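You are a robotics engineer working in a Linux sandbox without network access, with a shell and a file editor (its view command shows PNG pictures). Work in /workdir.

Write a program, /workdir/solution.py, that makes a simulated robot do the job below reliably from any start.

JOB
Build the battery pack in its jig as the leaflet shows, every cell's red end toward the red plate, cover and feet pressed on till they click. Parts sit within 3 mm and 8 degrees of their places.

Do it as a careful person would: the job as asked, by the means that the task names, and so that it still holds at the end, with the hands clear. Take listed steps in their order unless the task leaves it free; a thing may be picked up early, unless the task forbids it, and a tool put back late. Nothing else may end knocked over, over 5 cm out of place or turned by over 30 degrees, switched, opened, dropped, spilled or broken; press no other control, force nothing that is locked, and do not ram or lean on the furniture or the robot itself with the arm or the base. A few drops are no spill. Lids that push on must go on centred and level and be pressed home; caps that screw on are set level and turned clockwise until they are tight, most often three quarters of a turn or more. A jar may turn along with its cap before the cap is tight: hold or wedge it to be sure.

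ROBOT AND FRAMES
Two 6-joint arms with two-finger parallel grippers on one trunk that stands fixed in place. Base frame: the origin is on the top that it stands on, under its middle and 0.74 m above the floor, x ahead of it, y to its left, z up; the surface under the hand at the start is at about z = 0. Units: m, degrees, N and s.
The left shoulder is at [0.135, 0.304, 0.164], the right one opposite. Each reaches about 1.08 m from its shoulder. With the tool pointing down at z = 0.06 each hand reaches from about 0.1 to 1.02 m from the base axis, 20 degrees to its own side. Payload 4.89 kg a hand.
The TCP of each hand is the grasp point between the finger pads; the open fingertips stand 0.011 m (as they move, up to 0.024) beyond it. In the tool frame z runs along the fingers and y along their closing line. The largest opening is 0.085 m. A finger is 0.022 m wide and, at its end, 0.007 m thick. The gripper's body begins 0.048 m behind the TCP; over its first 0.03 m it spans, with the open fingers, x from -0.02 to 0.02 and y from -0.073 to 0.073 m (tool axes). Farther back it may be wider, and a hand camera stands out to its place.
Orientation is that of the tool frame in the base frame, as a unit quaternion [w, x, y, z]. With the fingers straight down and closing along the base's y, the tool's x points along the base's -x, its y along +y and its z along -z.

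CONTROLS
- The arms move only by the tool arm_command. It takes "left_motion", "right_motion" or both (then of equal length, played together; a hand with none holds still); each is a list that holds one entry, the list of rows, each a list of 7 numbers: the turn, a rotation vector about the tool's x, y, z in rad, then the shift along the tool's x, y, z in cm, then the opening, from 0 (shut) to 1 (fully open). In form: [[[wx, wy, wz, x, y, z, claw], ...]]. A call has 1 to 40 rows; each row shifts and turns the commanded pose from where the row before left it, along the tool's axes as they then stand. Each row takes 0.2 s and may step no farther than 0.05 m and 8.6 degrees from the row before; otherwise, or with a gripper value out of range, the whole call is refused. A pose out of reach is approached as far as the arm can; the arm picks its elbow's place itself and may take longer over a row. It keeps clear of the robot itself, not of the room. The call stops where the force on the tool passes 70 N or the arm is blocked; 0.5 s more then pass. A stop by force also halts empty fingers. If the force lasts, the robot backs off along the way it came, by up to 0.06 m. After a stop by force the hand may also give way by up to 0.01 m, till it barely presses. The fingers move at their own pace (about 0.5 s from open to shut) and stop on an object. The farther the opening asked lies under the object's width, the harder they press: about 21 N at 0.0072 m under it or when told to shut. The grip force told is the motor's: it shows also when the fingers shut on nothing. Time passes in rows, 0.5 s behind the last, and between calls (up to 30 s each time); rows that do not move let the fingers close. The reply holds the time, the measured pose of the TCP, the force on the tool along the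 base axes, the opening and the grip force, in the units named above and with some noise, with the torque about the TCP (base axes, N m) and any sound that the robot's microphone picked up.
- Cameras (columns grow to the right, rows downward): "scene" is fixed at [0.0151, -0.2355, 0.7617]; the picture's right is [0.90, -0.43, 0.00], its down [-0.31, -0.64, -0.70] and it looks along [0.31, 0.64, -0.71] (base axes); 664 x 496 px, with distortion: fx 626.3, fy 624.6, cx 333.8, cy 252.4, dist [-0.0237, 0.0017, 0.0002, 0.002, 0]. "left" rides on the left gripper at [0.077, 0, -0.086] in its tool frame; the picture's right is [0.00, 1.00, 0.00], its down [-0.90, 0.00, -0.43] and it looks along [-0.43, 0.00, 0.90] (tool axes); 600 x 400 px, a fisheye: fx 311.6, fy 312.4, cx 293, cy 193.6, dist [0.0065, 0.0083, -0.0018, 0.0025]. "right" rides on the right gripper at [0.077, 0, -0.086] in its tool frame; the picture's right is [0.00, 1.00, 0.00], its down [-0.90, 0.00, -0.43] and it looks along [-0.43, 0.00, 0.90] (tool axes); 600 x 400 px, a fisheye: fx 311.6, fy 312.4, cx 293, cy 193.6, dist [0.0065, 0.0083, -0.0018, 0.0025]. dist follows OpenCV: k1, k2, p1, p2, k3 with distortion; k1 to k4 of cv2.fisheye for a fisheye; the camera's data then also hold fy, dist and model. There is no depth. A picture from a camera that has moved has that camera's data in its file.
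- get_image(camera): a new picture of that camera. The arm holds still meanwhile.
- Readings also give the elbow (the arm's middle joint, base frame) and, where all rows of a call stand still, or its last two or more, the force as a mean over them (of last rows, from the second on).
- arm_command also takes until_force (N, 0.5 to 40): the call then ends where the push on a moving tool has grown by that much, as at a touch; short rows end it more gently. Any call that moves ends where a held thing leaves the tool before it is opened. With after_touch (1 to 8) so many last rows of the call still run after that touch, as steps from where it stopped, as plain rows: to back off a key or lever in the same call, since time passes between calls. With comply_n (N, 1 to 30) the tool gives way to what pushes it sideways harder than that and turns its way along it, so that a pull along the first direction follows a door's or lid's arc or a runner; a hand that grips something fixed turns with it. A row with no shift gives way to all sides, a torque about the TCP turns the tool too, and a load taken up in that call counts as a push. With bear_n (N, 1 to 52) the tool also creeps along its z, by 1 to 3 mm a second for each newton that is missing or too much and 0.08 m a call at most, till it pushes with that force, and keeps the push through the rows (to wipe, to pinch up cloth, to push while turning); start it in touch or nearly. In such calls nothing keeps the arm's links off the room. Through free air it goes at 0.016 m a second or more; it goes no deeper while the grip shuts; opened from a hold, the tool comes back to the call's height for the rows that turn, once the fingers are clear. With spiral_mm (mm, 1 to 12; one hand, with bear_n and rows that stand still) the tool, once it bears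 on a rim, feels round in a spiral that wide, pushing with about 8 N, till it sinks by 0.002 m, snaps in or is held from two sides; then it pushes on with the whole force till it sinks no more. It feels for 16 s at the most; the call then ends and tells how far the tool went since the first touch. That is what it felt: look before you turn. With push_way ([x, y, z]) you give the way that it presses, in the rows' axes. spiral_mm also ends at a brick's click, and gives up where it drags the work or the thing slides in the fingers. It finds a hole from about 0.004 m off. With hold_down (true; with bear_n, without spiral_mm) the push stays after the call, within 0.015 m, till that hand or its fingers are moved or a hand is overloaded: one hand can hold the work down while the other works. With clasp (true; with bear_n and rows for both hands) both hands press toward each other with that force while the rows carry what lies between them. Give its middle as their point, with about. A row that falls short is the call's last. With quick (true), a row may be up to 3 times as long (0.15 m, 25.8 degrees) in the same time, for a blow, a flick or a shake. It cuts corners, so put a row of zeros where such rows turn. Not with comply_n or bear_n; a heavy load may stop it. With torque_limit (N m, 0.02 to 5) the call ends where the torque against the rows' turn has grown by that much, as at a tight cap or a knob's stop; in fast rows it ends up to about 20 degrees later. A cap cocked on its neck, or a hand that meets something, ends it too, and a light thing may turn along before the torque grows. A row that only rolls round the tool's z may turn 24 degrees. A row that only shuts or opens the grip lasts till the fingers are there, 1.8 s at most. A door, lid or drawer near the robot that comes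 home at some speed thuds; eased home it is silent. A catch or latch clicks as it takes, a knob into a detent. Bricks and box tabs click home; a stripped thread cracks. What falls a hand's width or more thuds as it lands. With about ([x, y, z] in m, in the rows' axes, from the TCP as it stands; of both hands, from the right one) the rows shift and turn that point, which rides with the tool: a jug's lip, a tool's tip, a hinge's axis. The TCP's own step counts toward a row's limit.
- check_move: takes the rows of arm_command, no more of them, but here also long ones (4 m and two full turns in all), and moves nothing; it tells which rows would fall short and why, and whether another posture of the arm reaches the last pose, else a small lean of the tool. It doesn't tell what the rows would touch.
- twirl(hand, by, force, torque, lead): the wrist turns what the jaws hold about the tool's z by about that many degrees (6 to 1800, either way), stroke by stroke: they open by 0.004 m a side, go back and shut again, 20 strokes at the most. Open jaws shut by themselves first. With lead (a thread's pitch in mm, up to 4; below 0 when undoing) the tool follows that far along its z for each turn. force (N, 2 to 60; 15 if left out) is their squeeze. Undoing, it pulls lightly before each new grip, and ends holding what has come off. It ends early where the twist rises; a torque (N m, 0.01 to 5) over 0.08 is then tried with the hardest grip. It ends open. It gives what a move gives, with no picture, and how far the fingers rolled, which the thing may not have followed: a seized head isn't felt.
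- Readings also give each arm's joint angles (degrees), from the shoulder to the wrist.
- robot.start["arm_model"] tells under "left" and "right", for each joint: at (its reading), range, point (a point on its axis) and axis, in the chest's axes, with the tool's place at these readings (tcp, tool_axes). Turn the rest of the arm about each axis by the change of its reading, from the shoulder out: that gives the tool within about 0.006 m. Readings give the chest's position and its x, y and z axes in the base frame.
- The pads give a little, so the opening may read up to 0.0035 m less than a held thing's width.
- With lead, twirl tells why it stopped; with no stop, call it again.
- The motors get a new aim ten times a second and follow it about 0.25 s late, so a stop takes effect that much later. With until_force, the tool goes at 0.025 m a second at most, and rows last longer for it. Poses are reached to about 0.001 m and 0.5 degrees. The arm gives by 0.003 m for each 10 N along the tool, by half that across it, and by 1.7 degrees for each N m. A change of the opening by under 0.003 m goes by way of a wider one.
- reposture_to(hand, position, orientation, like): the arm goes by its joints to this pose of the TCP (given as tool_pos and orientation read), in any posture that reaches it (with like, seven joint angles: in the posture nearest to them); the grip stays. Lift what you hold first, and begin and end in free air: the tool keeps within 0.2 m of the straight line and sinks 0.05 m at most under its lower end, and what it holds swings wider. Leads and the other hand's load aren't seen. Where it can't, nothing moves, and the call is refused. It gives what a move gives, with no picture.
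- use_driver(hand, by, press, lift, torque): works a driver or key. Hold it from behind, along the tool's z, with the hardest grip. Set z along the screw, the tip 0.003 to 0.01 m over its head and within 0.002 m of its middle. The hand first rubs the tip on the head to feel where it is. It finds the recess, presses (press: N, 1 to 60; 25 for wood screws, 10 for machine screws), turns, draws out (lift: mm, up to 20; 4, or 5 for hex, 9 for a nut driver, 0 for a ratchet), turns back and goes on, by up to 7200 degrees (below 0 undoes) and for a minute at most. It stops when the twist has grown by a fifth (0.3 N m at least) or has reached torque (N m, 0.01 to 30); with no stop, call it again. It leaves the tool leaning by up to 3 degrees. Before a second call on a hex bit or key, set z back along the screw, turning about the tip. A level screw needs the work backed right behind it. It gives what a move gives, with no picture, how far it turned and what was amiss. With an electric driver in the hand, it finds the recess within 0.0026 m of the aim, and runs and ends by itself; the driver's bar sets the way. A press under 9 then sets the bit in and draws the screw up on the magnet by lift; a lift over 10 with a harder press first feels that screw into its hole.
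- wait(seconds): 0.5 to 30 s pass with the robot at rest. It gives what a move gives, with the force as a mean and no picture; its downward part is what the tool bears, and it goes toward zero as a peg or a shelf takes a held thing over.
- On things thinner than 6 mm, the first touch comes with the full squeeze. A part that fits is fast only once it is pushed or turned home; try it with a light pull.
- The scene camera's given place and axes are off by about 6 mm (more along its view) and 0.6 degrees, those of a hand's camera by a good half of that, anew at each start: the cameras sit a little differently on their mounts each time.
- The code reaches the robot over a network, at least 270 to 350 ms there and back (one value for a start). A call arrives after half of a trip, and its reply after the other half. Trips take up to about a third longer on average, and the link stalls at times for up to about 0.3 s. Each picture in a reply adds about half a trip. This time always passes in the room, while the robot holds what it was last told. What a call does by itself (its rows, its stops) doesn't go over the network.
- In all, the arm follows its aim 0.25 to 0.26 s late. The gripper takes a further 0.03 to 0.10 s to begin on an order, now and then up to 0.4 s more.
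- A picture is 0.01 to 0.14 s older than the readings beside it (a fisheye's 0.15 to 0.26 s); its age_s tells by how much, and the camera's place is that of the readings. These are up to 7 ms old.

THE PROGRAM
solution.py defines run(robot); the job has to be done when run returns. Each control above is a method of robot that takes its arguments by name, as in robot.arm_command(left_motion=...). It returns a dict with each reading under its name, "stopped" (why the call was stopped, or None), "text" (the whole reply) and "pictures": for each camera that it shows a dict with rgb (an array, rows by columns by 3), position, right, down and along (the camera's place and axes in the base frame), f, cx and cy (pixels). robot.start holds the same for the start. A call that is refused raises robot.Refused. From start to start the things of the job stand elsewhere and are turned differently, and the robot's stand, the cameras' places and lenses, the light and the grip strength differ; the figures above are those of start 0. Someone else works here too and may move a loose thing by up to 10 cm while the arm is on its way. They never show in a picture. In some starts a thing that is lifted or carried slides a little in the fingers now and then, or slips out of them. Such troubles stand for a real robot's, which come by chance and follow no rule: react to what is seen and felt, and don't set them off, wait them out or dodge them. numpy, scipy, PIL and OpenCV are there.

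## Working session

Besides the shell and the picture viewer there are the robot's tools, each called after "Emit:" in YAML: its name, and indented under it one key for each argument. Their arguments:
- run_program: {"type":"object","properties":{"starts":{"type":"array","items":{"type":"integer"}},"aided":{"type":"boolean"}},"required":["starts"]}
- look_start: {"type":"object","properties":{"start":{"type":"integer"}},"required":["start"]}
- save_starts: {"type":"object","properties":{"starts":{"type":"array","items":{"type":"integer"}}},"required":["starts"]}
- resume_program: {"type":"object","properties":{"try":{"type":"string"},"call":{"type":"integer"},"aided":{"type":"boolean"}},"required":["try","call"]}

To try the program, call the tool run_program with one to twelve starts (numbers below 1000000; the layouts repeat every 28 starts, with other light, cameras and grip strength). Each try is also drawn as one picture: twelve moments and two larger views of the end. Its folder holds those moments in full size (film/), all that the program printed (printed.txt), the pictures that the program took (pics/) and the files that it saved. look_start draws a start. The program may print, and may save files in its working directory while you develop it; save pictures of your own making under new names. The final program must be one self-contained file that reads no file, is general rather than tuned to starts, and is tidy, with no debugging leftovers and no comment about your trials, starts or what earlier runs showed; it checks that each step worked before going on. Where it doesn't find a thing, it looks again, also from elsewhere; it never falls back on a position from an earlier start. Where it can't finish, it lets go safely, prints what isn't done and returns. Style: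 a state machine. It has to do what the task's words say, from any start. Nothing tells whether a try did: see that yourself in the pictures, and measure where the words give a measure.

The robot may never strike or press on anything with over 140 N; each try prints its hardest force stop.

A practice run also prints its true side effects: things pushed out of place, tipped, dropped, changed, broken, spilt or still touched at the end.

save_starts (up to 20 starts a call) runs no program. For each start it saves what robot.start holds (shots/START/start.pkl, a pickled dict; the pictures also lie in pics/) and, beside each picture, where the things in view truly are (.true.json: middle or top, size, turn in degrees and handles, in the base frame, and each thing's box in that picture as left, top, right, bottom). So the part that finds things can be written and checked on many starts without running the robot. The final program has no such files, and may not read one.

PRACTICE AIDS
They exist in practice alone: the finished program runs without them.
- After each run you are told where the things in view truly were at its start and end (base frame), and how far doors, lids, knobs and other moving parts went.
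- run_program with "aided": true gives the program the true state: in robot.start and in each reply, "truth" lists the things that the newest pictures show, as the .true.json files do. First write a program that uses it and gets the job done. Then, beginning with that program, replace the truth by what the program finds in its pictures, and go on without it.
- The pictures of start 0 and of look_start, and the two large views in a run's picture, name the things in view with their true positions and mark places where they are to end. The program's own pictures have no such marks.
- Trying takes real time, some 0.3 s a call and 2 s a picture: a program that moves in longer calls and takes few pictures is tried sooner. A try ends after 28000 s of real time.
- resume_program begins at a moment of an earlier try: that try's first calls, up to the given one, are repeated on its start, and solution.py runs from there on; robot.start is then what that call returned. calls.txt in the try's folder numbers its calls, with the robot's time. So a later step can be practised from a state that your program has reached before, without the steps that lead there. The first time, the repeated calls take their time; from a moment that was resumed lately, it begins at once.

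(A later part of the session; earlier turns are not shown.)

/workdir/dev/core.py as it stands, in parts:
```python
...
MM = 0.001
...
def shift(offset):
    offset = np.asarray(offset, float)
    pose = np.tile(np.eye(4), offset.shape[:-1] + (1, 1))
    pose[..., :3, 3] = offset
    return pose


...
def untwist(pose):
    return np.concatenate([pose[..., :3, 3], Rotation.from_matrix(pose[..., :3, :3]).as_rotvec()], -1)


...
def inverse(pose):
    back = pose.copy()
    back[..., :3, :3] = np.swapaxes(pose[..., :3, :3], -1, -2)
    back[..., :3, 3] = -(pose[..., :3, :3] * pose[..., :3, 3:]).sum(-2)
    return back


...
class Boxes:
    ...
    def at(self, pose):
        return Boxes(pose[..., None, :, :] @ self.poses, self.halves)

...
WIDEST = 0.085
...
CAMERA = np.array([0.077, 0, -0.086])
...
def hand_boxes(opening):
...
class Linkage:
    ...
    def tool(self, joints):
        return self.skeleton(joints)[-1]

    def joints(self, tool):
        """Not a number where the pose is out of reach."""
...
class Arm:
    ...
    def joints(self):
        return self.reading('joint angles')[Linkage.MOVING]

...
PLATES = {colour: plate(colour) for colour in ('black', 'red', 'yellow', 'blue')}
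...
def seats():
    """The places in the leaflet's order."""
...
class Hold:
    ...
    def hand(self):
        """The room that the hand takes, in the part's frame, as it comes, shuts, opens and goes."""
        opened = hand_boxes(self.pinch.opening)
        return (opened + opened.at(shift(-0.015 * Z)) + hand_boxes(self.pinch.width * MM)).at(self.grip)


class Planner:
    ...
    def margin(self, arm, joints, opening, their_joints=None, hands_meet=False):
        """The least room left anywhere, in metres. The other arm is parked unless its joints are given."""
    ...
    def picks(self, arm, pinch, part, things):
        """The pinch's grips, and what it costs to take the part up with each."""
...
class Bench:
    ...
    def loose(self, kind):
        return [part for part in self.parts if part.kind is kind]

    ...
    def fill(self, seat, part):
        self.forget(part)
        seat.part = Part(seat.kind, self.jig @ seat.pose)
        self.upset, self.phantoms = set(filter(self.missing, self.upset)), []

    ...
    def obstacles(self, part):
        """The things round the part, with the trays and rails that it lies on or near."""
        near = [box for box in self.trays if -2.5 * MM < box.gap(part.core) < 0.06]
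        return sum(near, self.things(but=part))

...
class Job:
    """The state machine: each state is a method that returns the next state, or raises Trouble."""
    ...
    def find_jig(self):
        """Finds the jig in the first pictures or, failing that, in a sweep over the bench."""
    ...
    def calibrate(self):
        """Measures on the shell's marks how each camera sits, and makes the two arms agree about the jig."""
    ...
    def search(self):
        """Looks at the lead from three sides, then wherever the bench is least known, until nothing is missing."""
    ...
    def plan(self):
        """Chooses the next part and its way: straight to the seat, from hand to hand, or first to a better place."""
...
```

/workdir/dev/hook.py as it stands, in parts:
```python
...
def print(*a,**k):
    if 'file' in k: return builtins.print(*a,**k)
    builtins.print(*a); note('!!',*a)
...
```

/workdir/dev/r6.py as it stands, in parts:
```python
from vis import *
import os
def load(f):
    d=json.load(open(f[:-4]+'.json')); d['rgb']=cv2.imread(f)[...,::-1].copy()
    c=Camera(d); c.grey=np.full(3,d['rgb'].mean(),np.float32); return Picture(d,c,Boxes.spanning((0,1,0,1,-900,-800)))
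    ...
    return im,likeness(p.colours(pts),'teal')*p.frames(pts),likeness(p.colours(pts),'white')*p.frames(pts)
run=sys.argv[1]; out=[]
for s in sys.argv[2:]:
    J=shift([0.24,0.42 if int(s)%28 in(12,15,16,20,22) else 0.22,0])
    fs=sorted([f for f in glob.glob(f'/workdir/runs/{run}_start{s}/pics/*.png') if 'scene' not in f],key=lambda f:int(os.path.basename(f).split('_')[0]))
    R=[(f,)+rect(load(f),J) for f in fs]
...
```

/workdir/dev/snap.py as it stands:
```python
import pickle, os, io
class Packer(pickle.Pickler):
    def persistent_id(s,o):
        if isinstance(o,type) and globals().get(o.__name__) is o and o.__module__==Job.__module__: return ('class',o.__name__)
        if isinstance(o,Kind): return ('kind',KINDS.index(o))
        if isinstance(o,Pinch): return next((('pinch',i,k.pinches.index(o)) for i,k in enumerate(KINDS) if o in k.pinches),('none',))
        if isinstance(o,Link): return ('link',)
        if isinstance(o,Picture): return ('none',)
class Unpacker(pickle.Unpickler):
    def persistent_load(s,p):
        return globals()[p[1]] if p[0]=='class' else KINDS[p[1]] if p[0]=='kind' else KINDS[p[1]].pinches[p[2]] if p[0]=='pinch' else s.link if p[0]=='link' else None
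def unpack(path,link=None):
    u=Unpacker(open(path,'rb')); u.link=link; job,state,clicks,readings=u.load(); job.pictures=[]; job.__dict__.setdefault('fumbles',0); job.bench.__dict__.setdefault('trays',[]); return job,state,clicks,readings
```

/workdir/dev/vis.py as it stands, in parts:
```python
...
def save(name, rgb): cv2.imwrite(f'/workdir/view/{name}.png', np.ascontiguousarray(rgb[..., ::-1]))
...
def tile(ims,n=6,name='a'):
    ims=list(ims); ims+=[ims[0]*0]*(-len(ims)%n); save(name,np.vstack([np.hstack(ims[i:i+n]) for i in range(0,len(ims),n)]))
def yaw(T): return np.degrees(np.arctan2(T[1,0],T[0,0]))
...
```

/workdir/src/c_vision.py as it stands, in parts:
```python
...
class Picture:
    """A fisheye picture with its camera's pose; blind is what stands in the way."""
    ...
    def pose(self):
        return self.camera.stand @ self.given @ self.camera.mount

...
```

View /workdir/view/b.png

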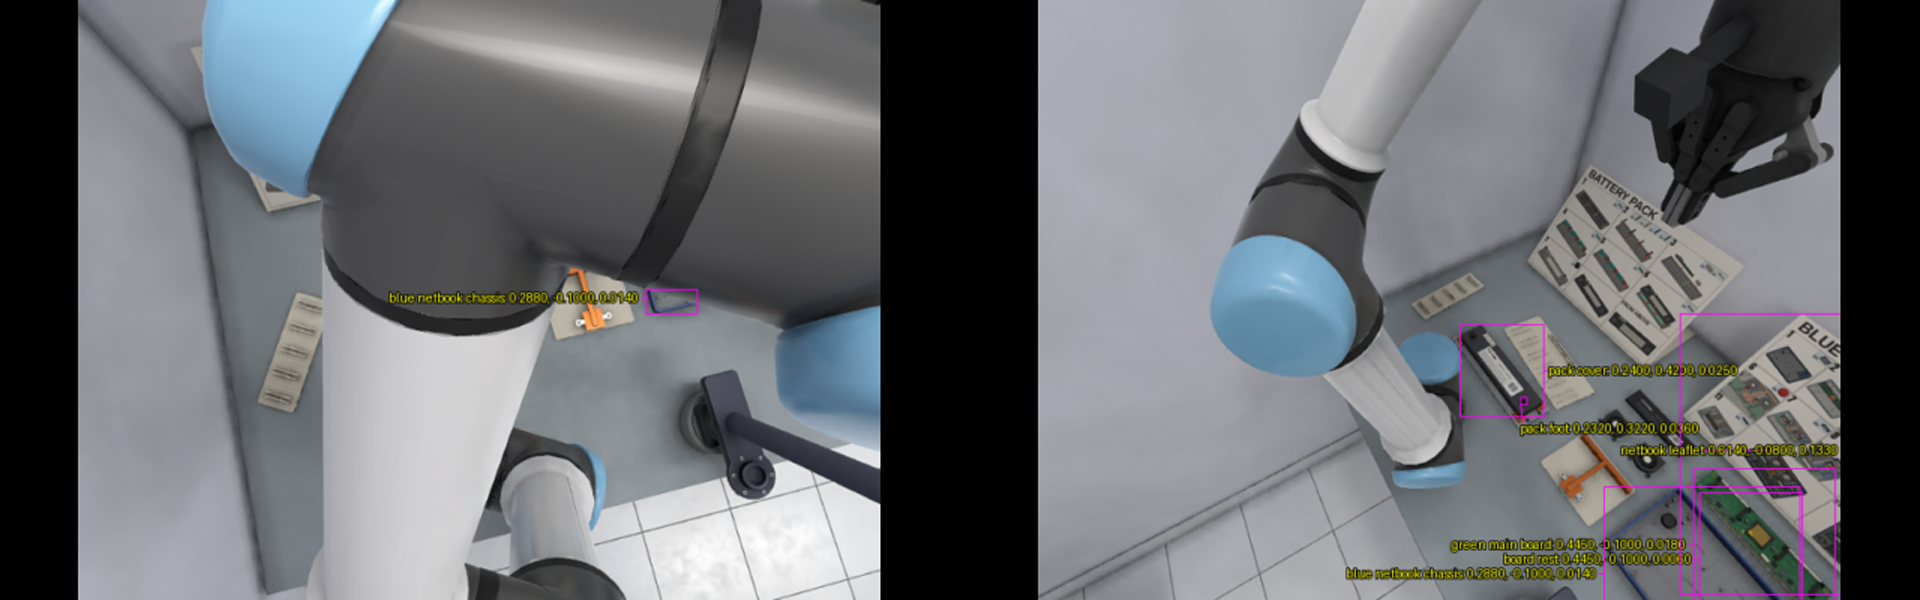

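```bash
cd /workdir/dev; cat > r7.py <<'E'
from vis import *
import os
exec(open('r6.py').read().split("run=sys.argv")[0].split('import os')[1])
out=[]
for s in (240,246):
    fs=sorted([f for f in glob.glob(f'/workdir/runs/045_start{s}/pics/*.png') if 'scene' not in f],key=lambda f:int(os.path.basename(f).split('_')[0]))
    ims=[]
    for f in fs[-3:]:
        im=cv2.imread(f)[...,::-1].copy(); im=(255*(im/255)**0.6).astype(np.uint8); cv2.putText(im,f'{s} {os.path.basename(f)}',(3,14),0,0.5,(255,255,0)); ims.append(im)
    out.append(np.hstack(ims))
save('a',np.vstack(out))
E
python3 r7.py; cat > r8.py <<'E'
from vis import *
import os
s=sys.argv[1]; run=sys.argv[2]
fs=sorted([f for f in glob.glob(f'/workdir/runs/{run}_start{s}/pics/*.png') if 'scene' not in f],key=lambda f:int(os.path.basename(f).split('_')[0]))
def data(f):
    d=json.load(open(f[:-4]+'.json')); d['rgb']=cv2.imread(f)[...,::-1].copy(); return d
st=pickle.load(open(f'/workdir/shots/{s}/start.pkl','rb'))
class R: Refused=ValueError; start=st
job=Job(R); queue=[f for f in fs if not os.path.basename(f).startswith('000')]
MOUNT=shift(CAMERA); MOUNT[:3,:3]=np.array([[0,1,0],[-0.9026,0,-0.4305],[-0.4305,0,0.9026]]).T
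def picture(f,width=WIDEST):
    arm=job.arms['right' in os.path.basename(f)]; d=data(f); p=Picture(d,arm.camera,None); p.tool=arm.camera.stand@p.given@inverse(MOUNT); p.blind=hand_boxes(width).at(p.tool); return p
job.look=lambda *a,**k:[picture(queue.pop(0))]
job.find_jig(); job.calibrate(); job.search()
print([(a.side,(untwist(a.camera.stand)*1000).round(1)) for a in job.arms])
b=job.bench; P=job.planner
for p in b.parts: print(p.kind.name,(p.pose[:3,3]*1000).round(1),round(yaw(p.pose),1))
for seat in b.seats[:3]: b.fill(seat,b.loose(seat.kind)[0])
part=b.loose(PLATES['blue'])[0]; things=b.obstacles(part)
pinch=part.kind.pinches[2]; arm=job.arms[1]
grips,costs=pinch.grips(part.kind.half); tools=part.pose@grips
slant=np.degrees(np.arccos(-tools[:,2,2])); hand=hand_boxes(pinch.opening)+hand_boxes(pinch.width*MM)
gap=hand.at(tools).gap(things); room=P.margin(arm,arm.linkage.joints(tools),pinch.opening)
print([(round(s),round(r*1000),round(float(x)*1000,2),((inverse(arm.camera.stand)@t)[:3,3]*1000).round(1).tolist()) for s,r,x,t in zip(slant,room,gap,tools) if r>0])
g,c=P.picks(arm,pinch,part,things); print(sorted(np.degrees(np.arccos(-(part.pose@g)[:,2,2])).round().astype(int).tolist()))
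n=0
while True:
    try: job.plan()
    except Trouble as t: print(t); break
    h=job.hold; pk=job.part.pose@h.grip; n+=1
    print(n,job.part.kind.name,h.arm.side,job.part.kind.pinches.index(h.pinch),round(np.degrees(np.arccos(-pk[2,2]))),(pk[:3,3]*1000).round(1),job.goals[0] is None); P.mishaps[h.arm].append(pk)
for f in queue:
    p=picture(f)
    if 0.45<p.tool[1,3]<0.47 and p.tool[2,3]<0.06: print(os.path.basename(f),(inverse(job.arms[1].camera.stand)@p.tool@shift(0.04*Z))[:3,2:].T.round(4))
E
ls ../shots | tr '\n' ' '
```

```text
0 1 10 11 12 13 14 15 16 17 18 19 2 20 21 22 23 24 25 26 27 3 4 5 6 7 8 9 
```

Emit:
save_starts:
  starts: [238]

```text
shots/238: start.pkl, pics/000_scene.true.json, pics/000_right.true.json, pics/000_left.true.json
```

View /workdir/view/a.png

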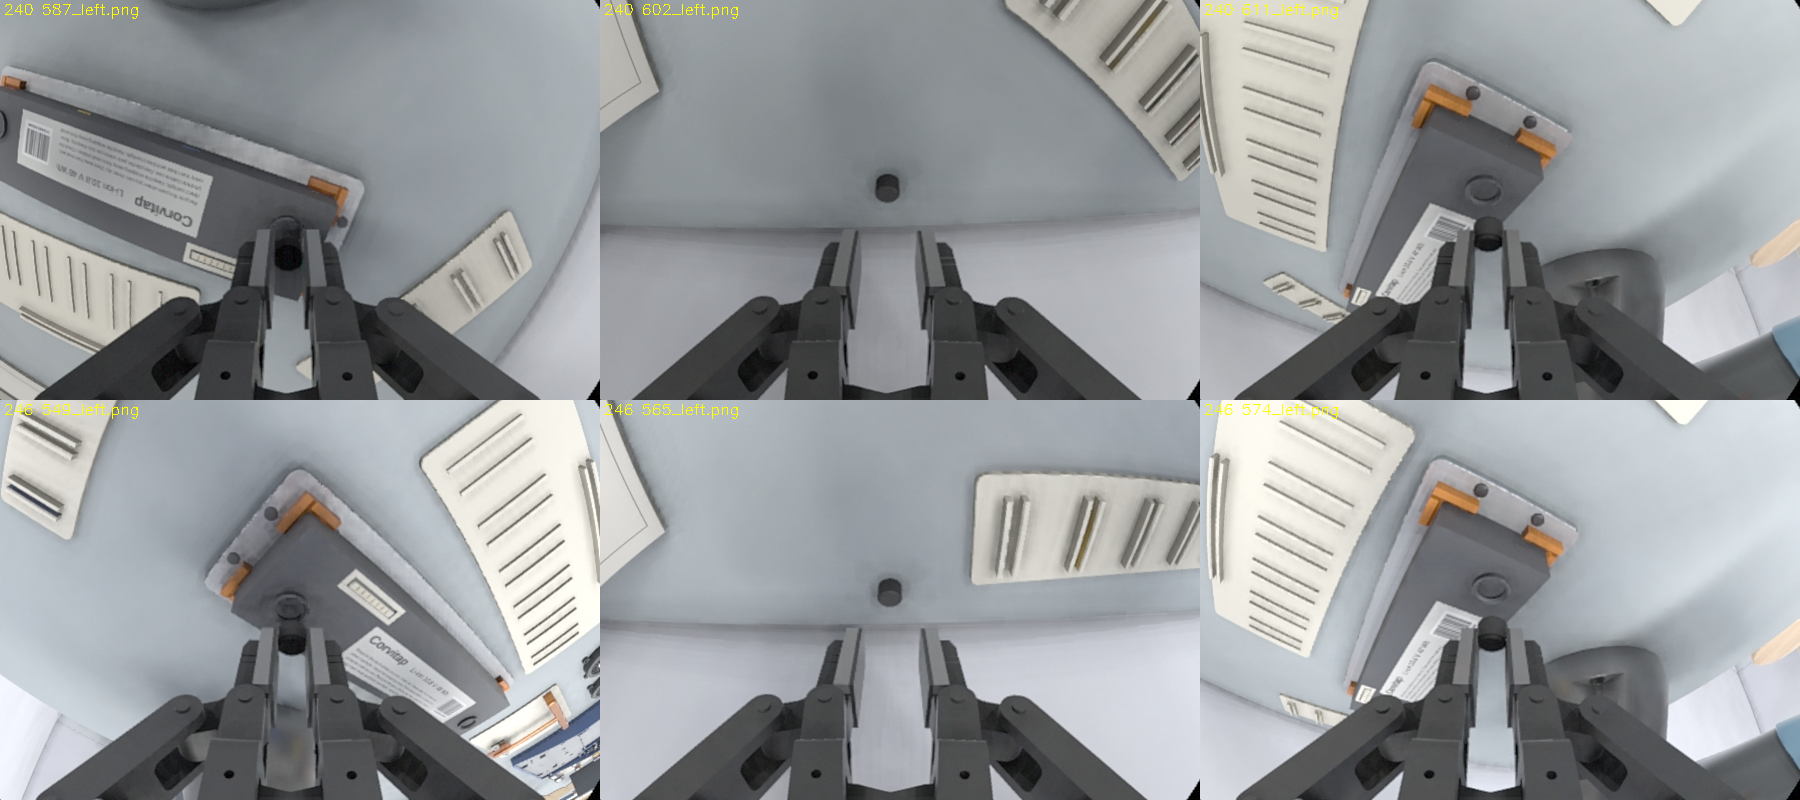

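```bash
cd /workdir/dev; python3 - <<'E'
import cv2,numpy as np,glob
ims=[]
for s in (240,246):
    f=sorted(glob.glob(f'/workdir/runs/045_start{s}/film/*'))
    im=cv2.imread(f[-1]); print(im.shape,f[-3:])
    film=cv2.imread(f'/workdir/runs/045_start{s}/film.png')
    ims.append(cv2.resize(film[600:1000,640:1280],(960,600),interpolation=cv2.INTER_CUBIC))
    if s==246:
        h,w=im.shape[:2]; c=im[int(h*.5):int(h*.75),int(w*.48):int(w*.72)]; ims.append(cv2.resize((255*(c/255)**0.6).astype(np.uint8),(760,600),interpolation=cv2.INTER_CUBIC))
cv2.imwrite('/workdir/view/b.png',np.hstack([ims[0],ims[2]]))
E
time python3 r8.py 238 045
```

```text
(400, 640, 3) ['/workdir/runs/045_start240/film/09_745s.png', '/workdir/runs/045_start240/film/10_878s.png', '/workdir/runs/045_start240/film/11_993s.png']
(400, 640, 3) ['/workdir/runs/045_start246/film/09_700s.png', '/workdir/runs/045_start246/film/10_820s.png', '/workdir/runs/045_start246/film/11_957s.png']
calibrated left 5 48 0.11 [-2.4  2.   6.1 -3.5  2.7  4.4] [239.6 219.8   0.    0.    0.   -0.2]
calibrated right 5 41 0.12 [ 4.3  2.   2.7  2.9 -2.4 -8.2] [240.3 219.8   0.    0.    0.   -1. ]
searched 7 []
[('left', array([ 0.3,  0.1,  0. ,  0. ,  0. , -0.4])), ('right', array([-0.3, -0.1,  0. ,  0. ,  0. ,  0.4]))]
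cell [334.6 188.8  13.2] -87.7
cell [339.2  71.9  13.2] 92.3
cell [337.4 111.   13.2] -87.7
cell [336.2 149.9  13.2] 92.3
cell [333.1 227.8  13.2] 92.2
cell [331.6 266.6  13.2] 92.2
cover [466.4 207.9   6.8] 3.2
red plate [198.1 463.3  13.2] -22.9
yellow plate [271.9 432.2  13.2] -22.8
blue plate [161.1 478.9  13.2] 157.6
board [394.6 171.6  12.3] 2.0
fuse [309.  417.2  12.8] 157.5
foot [363.  524.3   5.5] 87.8
foot [341.4 319.9   5.5] 87.8
black plate [234.9 447.6  13.2] -22.8
[(45, 4, 2.21, [180.2, 471.2, 29.9]), (40, 9, 2.82, [179.2, 471.6, 31.3]), (35, 7, 3.35, [178.1, 472.1, 32.7]), (35, 7, 3.35, [178.1, 472.1, 32.7]), (40, 9, 2.82, [179.2, 471.6, 31.3]), (45, 10, 2.21, [180.2, 471.2, 29.9]), (50, 10, 1.55, [181.1, 470.8, 28.3]), (55, 10, 0.82, [181.8, 470.5, 26.6])]
[30, 30, 35, 35, 40, 40, 45, 45, 50, 55]
1 blue plate left 1 35 [173.1 474.   35.3] False
2 blue plate left 1 35 [173.1 474.   35.3] False
3 blue plate right 1 35 [173.1 474.   35.3] False
4 blue plate right 1 35 [173.1 474.   35.3] False
5 blue plate left 1 40 [174.5 473.4  34.4] False
6 blue plate left 1 40 [174.5 473.4  34.4] False
7 blue plate right 1 40 [174.5 473.4  34.4] False
8 blue plate right 1 40 [174.5 473.4  34.4] False
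9 blue plate right 2 35 [177.6 472.1  32.7] True
10 blue plate right 2 35 [177.6 472.1  32.7] True
11 blue plate left 2 35 [177.6 472.1  32.7] True
12 blue plate left 2 35 [177.6 472.1  32.7] True
13 blue plate right 2 55 [181.4 470.5  26.6] True
14 blue plate right 2 40 [178.8 471.6  31.3] True
15 blue plate left 2 50 [180.7 470.8  28.3] True
16 blue plate right 2 30 [176.4 472.6  33.9] True
17 blue plate left 2 40 [178.8 471.6  31.3] True
18 blue plate right 2 50 [180.7 470.8  28.3] True
19 blue plate right 2 30 [176.4 472.6  33.9] True
20 blue plate left 2 40 [178.8 471.6  31.3] True
21 blue plate left 2 55 [181.4 470.5  26.6] True
22 blue plate right 2 40 [178.8 471.6  31.3] True
23 blue plate left 2 45 [179.8 471.2  29.9] True
24 blue plate right 2 45 [179.8 471.2  29.9] True
25 blue plate left 2 45 [179.8 471.2  29.9] True
26 blue plate right 2 45 [179.8 471.2  29.9] True
no grip takes the blue plate to its seat
492_left.png [[-0.7559  0.3137 -0.5747]
 [ 0.1827  0.4687  0.0246]]
real	1m7.540s
user	1m11.520s
sys	0m0.312s
```

View /workdir/view/b.png

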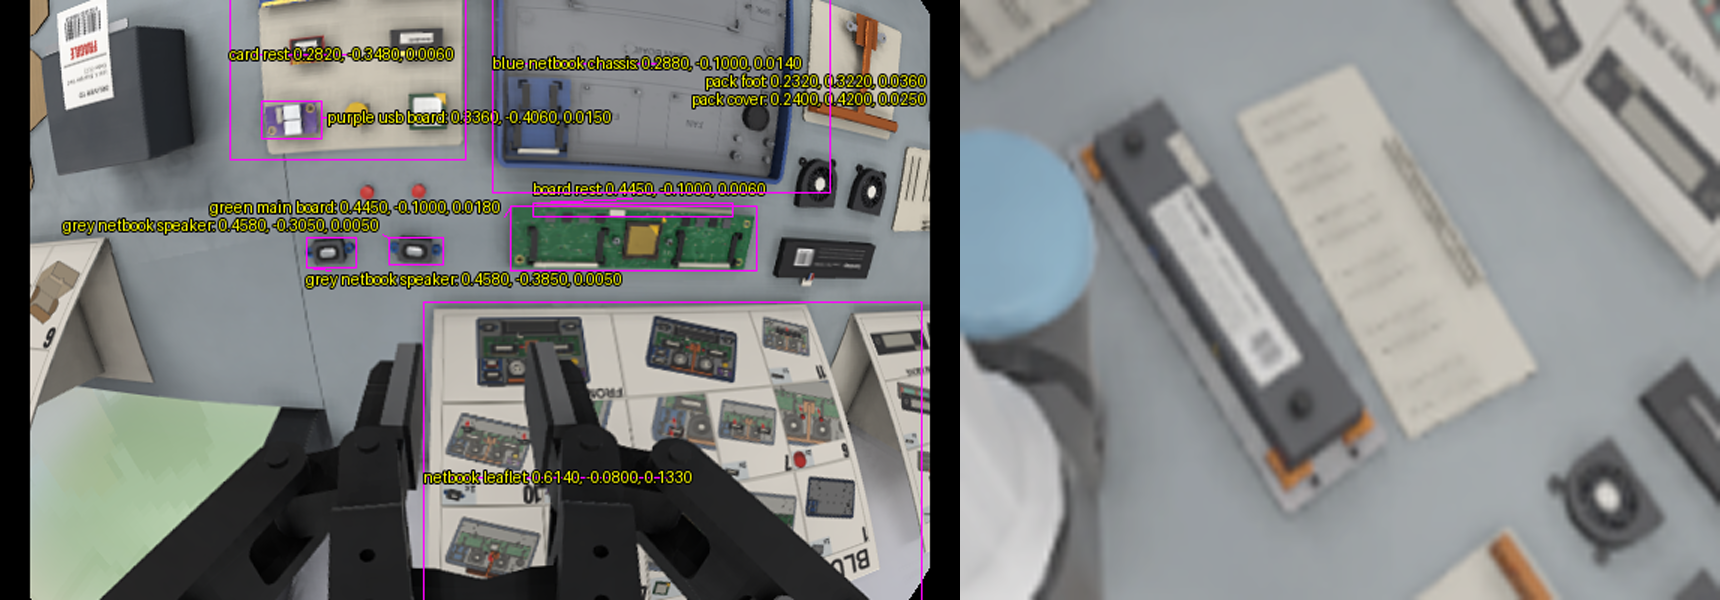

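```bash
cd /workdir; md5sum solution.py dev/final_v5.py; cd dev; cat > r9.py <<'E'
from vis import *
import os
s,run=sys.argv[1:3]; a,b=map(int,sys.argv[3:5])
fs=sorted([f for f in glob.glob(f'/workdir/runs/{run}_start{s}/pics/*.png') if 'scene' not in f],key=lambda f:int(os.path.basename(f).split('_')[0]))
print([os.path.basename(f)[:-4] for f in fs])
ims=[]
for f in fs[a:b]:
    im=cv2.imread(f)[...,::-1].copy(); im=(255*(im/255)**0.75).astype(np.uint8)[40:330,110:490]; im=np.ascontiguousarray(im); cv2.putText(im,os.path.basename(f),(3,14),0,0.5,(255,255,0)); ims.append(im)
tile(ims,5)
E
python3 r9.py 240 045 25 45
```

```text
8ab1cc59efdec163035f5b835272f257  solution.py
8ab1cc59efdec163035f5b835272f257  dev/final_v5.py
['000_left', '000_right', '006_left', '010_left', '013_left', '018_left', '021_left', '029_right', '032_right', '037_right', '041_right', '044_right', '052_left', '056_left', '060_left', '064_left', '068_left', '072_left', '078_left', '090_left', '104_left', '110_left', '118_left', '133_left', '139_left', '147_left', '161_left', '167_left', '178_left', '215_left', '218_left', '222_left', '227_left', '235_left', '252_left', '260_left', '270_left', '292_left', '299_left', '309_left', '325_left', '330_left', '339_left', '368_left', '372_left', '377_left', '385_left', '405_left', '410_left', '420_left', '438_left', '443_left', '450_left', '464_left', '467_left', '472_left', '480_left', '498_left', '503_left', '513_left', '528_left', '535_left', '558_right', '572_right', '579_left', '587_left', '602_left', '611_left']
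```

View /workdir/view/a.png

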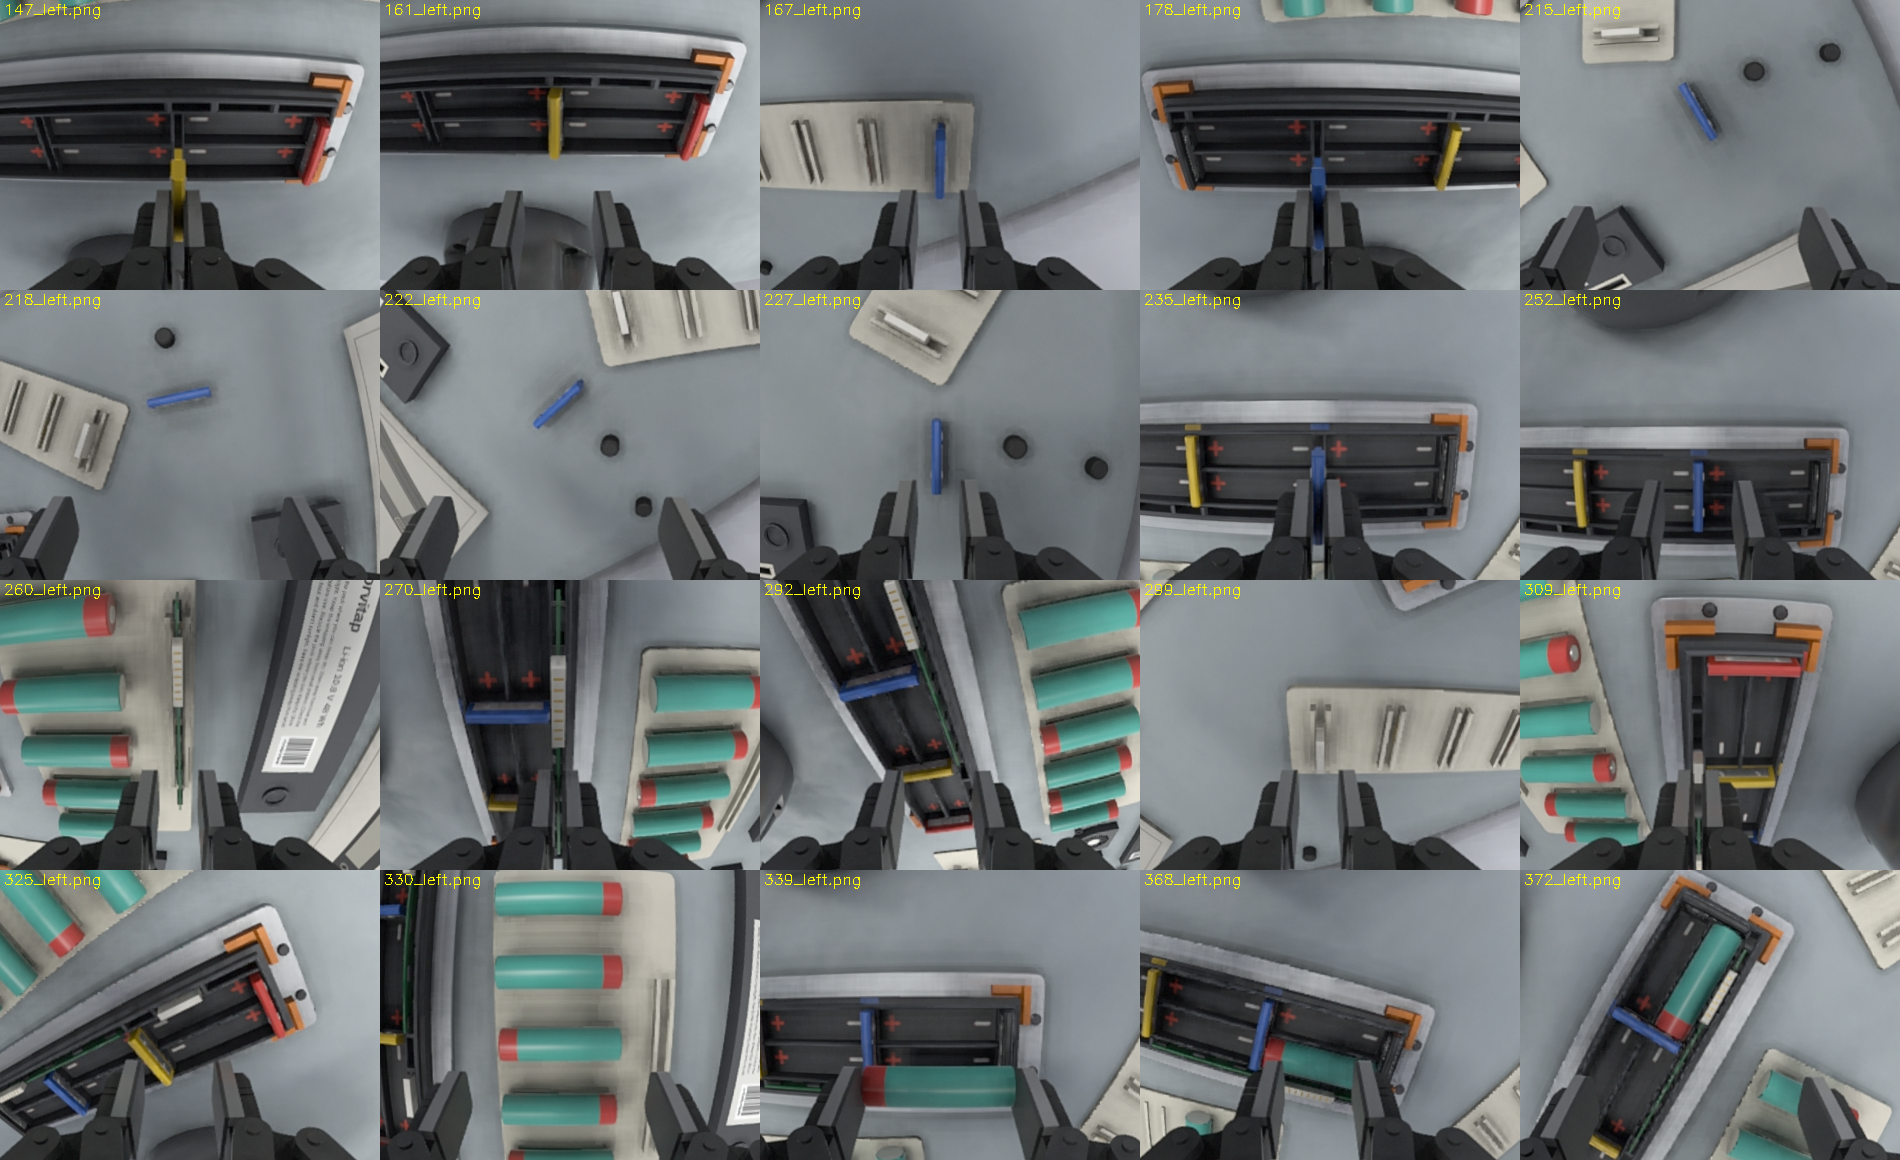

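```bash
cd /workdir; md5sum solution.py dev/final_v5.py; wc solution.py; ls; ls src; grep -n "Pinch(" src/*.py
```

```text
8ab1cc59efdec163035f5b835272f257  solution.py
8ab1cc59efdec163035f5b835272f257  dev/final_v5.py
 1929 12218 98764 solution.py
dev
pics
runs
shots
solution.py
src
start0
view
a_geometry.py
b_arm.py
c_vision.py
d_parts.py
e_planner.py
f_bench.py
g_job.py
src/d_parts.py:109:                [Pinch(ACROSS, 5.3, 9, gap=6, offsets=(0, -5, 5), spare=3), Pinch(ALONG, 40, 8, gap=3.5, cost=7, spare=2),
src/d_parts.py:110:                 Pinch(ALONG, 40, 7.2, SLANTS, 2, corner=-6, cost=9),
src/d_parts.py:111:                 Pinch(ALONG, 40, 5, STEEP_LEANS, 4, faces=ON_SIDE, spare=2),
src/d_parts.py:112:                 *(Pinch(ACROSS, 18.5, 5, STEEP_LEANS, gap, (0, -8, 8, -14, 14), 11, cost, ON_SIDE, spare=2)
src/d_parts.py:114:                 Pinch(ALONG, 40, 5, STEEP_LEANS, 2, (0, -4, 4), corner=11, cost=8, faces=ON_SIDE, spare=2)],
src/d_parts.py:116:                squaring=Pinch(ACROSS, 5.3, 4.5, gap=11, offsets=(0, -5, 5), spare=1),
src/d_parts.py:123:            [Pinch(ACROSS, 4.2, 8.5, gap=6, spare=3), Pinch(ACROSS, 4.2, 6, gap=6, cost=3),
src/d_parts.py:124:             Pinch(ALONG, 24, 5, gap=4, offsets=(0, -7, 7), corner=4, cost=9),
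src/d_parts.py:125:             Pinch(ALONG, 24, 4, STEEP_LEANS, 4, (0, -4, 4), corner=11, faces=ON_SIDE, spare=1),
src/d_parts.py:126:             Pinch(ALONG, 24, 4, (0,), 4, (-12, 12), faces=ON_SIDE, spare=1),
src/d_parts.py:127:             Pinch(ACROSS, 17.6, 4, STEEP_LEANS, 3.5, (0, -6, 6), corner=11, cost=2, faces=ON_SIDE, spare=1)],
src/d_parts.py:133:             [Pinch(ACROSS, 4, 8.5, gap=6, offsets=(-16, -22), spare=3),
src/d_parts.py:134:              Pinch(ACROSS, 16.5, 4, LEANS[::2], 4, (6, -4, -20, -48), faces=ON_SIDE, spare=1),
src/d_parts.py:135:              Pinch(ALONG, 30, 4, SLANTS, 4, corner=11, cost=3, faces=ON_SIDE, middle=(0, 34.65, 12.5))],
src/d_parts.py:142:            [Pinch(ALONG, 65, 7, LEANS[2:-2], corner=4), Pinch(ALONG, 65, 12, SLANTS, corner=4, cost=4),
src/d_parts.py:143:             *(Pinch(ACROSS, 18.4, depth, LEANS[2:-2], 3, (0, -10, 10, -20, 20), cost=20 - depth) for depth in (12, 7)),
src/d_parts.py:144:             Pinch(ACROSS, 18.4, 12, SLANTS, 3, (0, -15, 15), cost=13)],
src/d_parts.py:150:             [Pinch(ACROSS, 59, 10, LEANS[3:-3], gap, (0, -15, 15, -30, 30), cost=6 - gap, spare=5) for gap in (6, 2.5)],
src/d_parts.py:154:            [Pinch(tuple(range(0, 360, 20)), 13, 6.5, LEANS[::2], corner=7),
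src/d_parts.py:155:             Pinch(ALONG, 13, 12.5, STEEP_LEANS, 4, corner=5, faces=ON_SIDE, spare=4),
src/d_parts.py:156:             Pinch(ACROSS, 11, 7, STEEP_LEANS, 3, (0, -6, 6), corner=5, cost=4, faces=ON_SIDE, spare=3),
src/d_parts.py:157:             Pinch(tuple(range(0, 360, 45)), 13, 9.5, STEEP_LEANS, 4, corner=5, faces=INVERTED, spare=4)],
```

```bash
cd /workdir; sed -n 1,165p src/d_parts.py
```

```text
# ---------------------------------------------------------------- the kit
# The jig's frame lies on the bench under the middle of the shell: x toward the channel at the back,
# y toward the black plate. A part's frame lies in its middle, with y along it and z up.

UPRIGHT, ON_SIDE, INVERTED = turn(Y, (0,)), turn(Y, (90, -90)), turn(Y, (180,))
ALONG, ACROSS = (0, 180), (90, 270)
LEANS = tuple(range(-40, 41, 5))
STEEP_LEANS = tuple(range(-50, 51, 10))
SLANTS = (*range(-55, -20, 5), *range(25, 60, 5))


@dataclass(eq=False)
class Pinch:
    """A family of grasps. The fingers close along the part's y turned by an azimuth and lean about that line.

    They come from the top or, for a part that has fallen, from other faces. They reach down by depth and open
    by gap on either hand of middle; offsets shift them along their width, and corner shifts them as they lean.
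    They still hold the part if they stop short by spare.
    """
    azimuths: tuple
    width: float
    depth: float
    leans: tuple = LEANS
    gap: float = 5
    offsets: tuple = (0,)
    corner: float = 0
    cost: float = 0
    faces: np.ndarray = None
    middle: tuple = (0, 0, 0)
    spare: int = 0

    @property
    def opening(self):
        return (self.width + 2 * self.gap) * MM

    def grips(self, half):
        """The tool's poses in the part's frame, and a cost for each."""
        azimuth, lean, offset = np.array(list(product(self.azimuths, self.leans, self.offsets)), float).T
        sides, rise = (UPRIGHT, 4) if self.faces is None else (self.faces, 11 - self.corner)
        top = abs(sides[0, :3, 2]) @ half
        height = top - (self.depth - rise * abs(np.sin(np.radians(lean)))) * MM
        aside = -self.corner * MM * np.clip(lean / 20, -1, 1)
        tips = shift(height[:, None] * Z + offset[:, None] * MM * turn(Z, azimuth % 180)[:, :3, 0])
        tips = tips @ turn(Z, azimuth) @ turn(Y, lean) @ shift(aside[:, None] * X)
        tools = np.concatenate(sides[:, None] @ tips @ DOWN @ shift(-fingertip(self.width * MM) * Z))
        costs = self.cost + (lean / 20) ** 2 + abs(offset) / 10
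        return shift(np.array(self.middle) * MM) @ tools, np.tile(costs, len(sides))


@dataclass(eq=False)
class Kind:
    """A sort of part. It shows patches as it stands and flank as it lies, and is spotted by the first of them.

    As delivered it stands so high over the bench, in a berth: a piece of tray with two rails.
    It may be let go from so high over its seat (drop); if it can lean there, the squaring pinch stands it upright.
    slack is the error that its seat forgives, in millimetres along and degrees about its axes.
    Where its outline is the same upside down, its colour changes only at the telltale points.
    It is pressed at the first of its thumbs and, if need be, at the others. A round or hollow part is solid only
    in its core. Fallen, it is looked for level and with its ends tipped by each of tips.
    """
    name: str
    size: tuple
    patches: list
    pinches: list
    symmetries: np.ndarray
    stands: float
    drop: float
    slack: tuple
    flank: list = ()
    telltale: list = ()
    knobs: tuple = ()
    berth: tuple = ()
    squaring: Pinch = None
    thumbs: tuple = ((0, 0, 1), (0, -0.55, 1), (0, 0.55, 1))
    core: tuple = None
    tips: tuple = ()
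    snaps: bool = False
    least_score: float = 0.5

    def __post_init__(self):
        self.half = np.array(self.size) * MM / 2
        span = np.outer(self.size, (-0.5, 0.5)).ravel()
        self.box, self.solid = Boxes.spanning(span, *self.knobs), Boxes.spanning(self.core or span)
        self.swing = np.clip(200 / self.size[1], 1.2, 4)
        self.sliding = looseness(np.eye(4), (1.5, 1.5, 0), (0, 0, self.swing))
        sides = ON_SIDE[:0 if not self.flank else 1 if len(self.symmetries) > 1 else 2]
        self.rests = np.concatenate([turn(X, (0, *self.tips)), sides])

    def figure(self, pose, eye):
        sight = abs(carry(inverse(pose), eye))
        return self.flank if self.flank and pose[2, 2] < 0.7 and sight[0] > 0.25 * sight[2] else self.patches

    def underside(self, pose):
        """The height of the part's lowest corner."""
        return self.box.at(pose).corners()[..., 2].min(-1)


def berth(width, length, rail_from, rail_to, rail_length, rail_height):
    rails = [(side * rail_from, side * rail_to, -rail_length / 2, rail_length / 2, 0, rail_height) for side in (-1, 1)]
    return [Boxes.spanning(span) for span in [(-width / 2, width / 2, -length / 2, length / 2, 0, 3), *rails]]


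RACK = berth(40, 64, 2.5, 5, 44, 10)


def plate(colour):
    frame = [(-1.95, 1.95, -20, 20, 3, 8.3), (-1.95, 1.95, -20, -17.3, -7, 8.3), (-1.95, 1.95, 17.3, 20, -7, 8.3)]
    return Kind(f'{colour} plate', (5.3, 40, 18.5), [Patch(colour, span) for span in frame],
                [Pinch(ACROSS, 5.3, 9, gap=6, offsets=(0, -5, 5), spare=3), Pinch(ALONG, 40, 8, gap=3.5, cost=7, spare=2),
                 Pinch(ALONG, 40, 7.2, SLANTS, 2, corner=-6, cost=9),
                 Pinch(ALONG, 40, 5, STEEP_LEANS, 4, faces=ON_SIDE, spare=2),
                 *(Pinch(ACROSS, 18.5, 5, STEEP_LEANS, gap, (0, -8, 8, -14, 14), 11, cost, ON_SIDE, spare=2)
                   for gap, cost in ((3.5, 2), (2, 8))),
                 Pinch(ALONG, 40, 5, STEEP_LEANS, 2, (0, -4, 4), corner=11, cost=8, faces=ON_SIDE, spare=2)],
                turn(Z, ALONG), stands=4, drop=8, slack=(0.5, 0.5, 1, 1, 1, 0.7), berth=RACK,
                squaring=Pinch(ACROSS, 5.3, 4.5, gap=11, offsets=(0, -5, 5), spare=1),
                flank=[Patch(colour, (-2.2, 2.2, -17.3, 17.3, -1.9, 4.1), 'window'),
                       Patch(colour, (-0.9, 0.9, -19.8, 19.8, -9.2, 9.2))])


PLATES = {colour: plate(colour) for colour in ('black', 'red', 'yellow', 'blue')}
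FUSE = Kind('fuse', (4.2, 24, 17.6), [Patch('white', (-2.05, 2.05, -12.05, 12.05, 8.5, 8.5))],
            [Pinch(ACROSS, 4.2, 8.5, gap=6, spare=3), Pinch(ACROSS, 4.2, 6, gap=6, cost=3),
             Pinch(ALONG, 24, 5, gap=4, offsets=(0, -7, 7), corner=4, cost=9),
             Pinch(ALONG, 24, 4, STEEP_LEANS, 4, (0, -4, 4), corner=11, faces=ON_SIDE, spare=1),
             Pinch(ALONG, 24, 4, (0,), 4, (-12, 12), faces=ON_SIDE, spare=1),
             Pinch(ACROSS, 17.6, 4, STEEP_LEANS, 3.5, (0, -6, 6), corner=11, cost=2, faces=ON_SIDE, spare=1)],
            turn(Z, ALONG), stands=4, drop=9, slack=(0.5, 0.6, 1, 1, 1, 1), berth=RACK, least_score=0.6,
            flank=[Patch('white', (-2.05, 2.05, -12.05, 12.05, -8.8, 8.8), 'face')],
            telltale=list(product((2,), (-10.3, -9.3, 9.3, 10.3), (-6.8, -5.5, -4.2))))
BOARD = Kind('board', (4, 130, 16.5),
             [Patch('white', (-2.15, 2.15, 19.7, 49.6, 14, 14)), Patch('green', (-0.6, 0.6, -65, 65, -4, 8.25))],
             [Pinch(ACROSS, 4, 8.5, gap=6, offsets=(-16, -22), spare=3),
              Pinch(ACROSS, 16.5, 4, LEANS[::2], 4, (6, -4, -20, -48), faces=ON_SIDE, spare=1),
              Pinch(ALONG, 30, 4, SLANTS, 4, corner=11, cost=3, faces=ON_SIDE, middle=(0, 34.65, 12.5))],
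             UPRIGHT, stands=4, drop=9, slack=(0.5, 0.5, 1, 0.6, 1, 0.3), knobs=((-2.2, 2.2, 19.7, 49.6, 8, 15),),
             berth=berth(20, 236, 2, 5, 110, 10), thumbs=((0, -0.3, 1), (0, -0.75, 1), (0, 0.53, 1.8)),
             flank=[Patch('white', (-2, 2, 19.7, 49.6, 8.3, 14.2)), Patch('green', (-0.6, 0.6, -65, 65, -8.2, 8.2))])
CELL = Kind('cell', (18.4, 65, 18.4),
            [Patch('teal', (-8.9, 8.9, -22.1, 32.6, -8.9, 8.9), 'sleeve'),
             Patch('red', (-8.9, 8.9, -31.4, -22.1, -8.9, 8.9), 'sleeve')],
            [Pinch(ALONG, 65, 7, LEANS[2:-2], corner=4), Pinch(ALONG, 65, 12, SLANTS, corner=4, cost=4),
             *(Pinch(ACROSS, 18.4, depth, LEANS[2:-2], 3, (0, -10, 10, -20, 20), cost=20 - depth) for depth in (12, 7)),
             Pinch(ACROSS, 18.4, 12, SLANTS, 3, (0, -15, 15), cost=13)],
            UPRIGHT, stands=4, drop=12, slack=(0.8, 0.25, 1, 1, 2, 0.7), berth=berth(40, 76, 6.5, 8.5, 54, 6),
            core=(-6.4, 6.4, -32.5, 32.5, -6.4, 6.4), tips=(-30, 30))
COVER = Kind('cover', (59, 236, 13.6),
             [Patch('white', (-23.3, 11, -75.3, 55, 6.2, 6.2)), Patch('black', (18.35, 24.35, 53.8, 85.8, 6.2, 6.2)),
              Patch('white', (15.25, 27.45, 50.65, 88.95, 6.2, 6.2))],
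             [Pinch(ACROSS, 59, 10, LEANS[3:-3], gap, (0, -15, 15, -30, 30), cost=6 - gap, spare=5) for gap in (6, 2.5)],
             UPRIGHT, stands=0, drop=0, slack=(0.5, 0.5, 1, 0.5, 1, 0.25), snaps=True,
             core=(-29.5, 29.5, -118, 118, 2.5, 6.8))
FOOT = Kind('foot', (13, 13, 11), [Patch('black', (-6.35, 6.35, -6.35, 6.35, -5.5, 3.6), 'disc')],
            [Pinch(tuple(range(0, 360, 20)), 13, 6.5, LEANS[::2], corner=7),
             Pinch(ALONG, 13, 12.5, STEEP_LEANS, 4, corner=5, faces=ON_SIDE, spare=4),
             Pinch(ACROSS, 11, 7, STEEP_LEANS, 3, (0, -6, 6), corner=5, cost=4, faces=ON_SIDE, spare=3),
             Pinch(tuple(range(0, 360, 45)), 13, 9.5, STEEP_LEANS, 4, corner=5, faces=INVERTED, spare=4)],
            turn(Z, range(0, 360, 40)), stands=0, drop=1, slack=(0.5, 0.5, 1, 2, 2, 5), snaps=True,
            flank=[Patch('black', (-6.3, 6.3, -6.3, 6.3, -5.2, 5.2), 'disc')],
            telltale=list(product((0,), (-5.9, -5.4, 5.4, 5.9), (4.4, 4.9))), thumbs=((0, 0, 1),),
            core=(-4.5, 4.5, -4.5, 4.5, -5.5, 5.5), least_score=0.6)

FLOOR, LEDGE, LIP = 8.5, 16.3, 21
ROWS, BAYS = (7.3, -14.3), (72.8, 0, -72.8)
MARKS = [(np.array([row, bay + along, FLOOR]) * MM, along < 0) for row in ROWS for bay in BAYS for along in (-25.4, 25.4)]
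```

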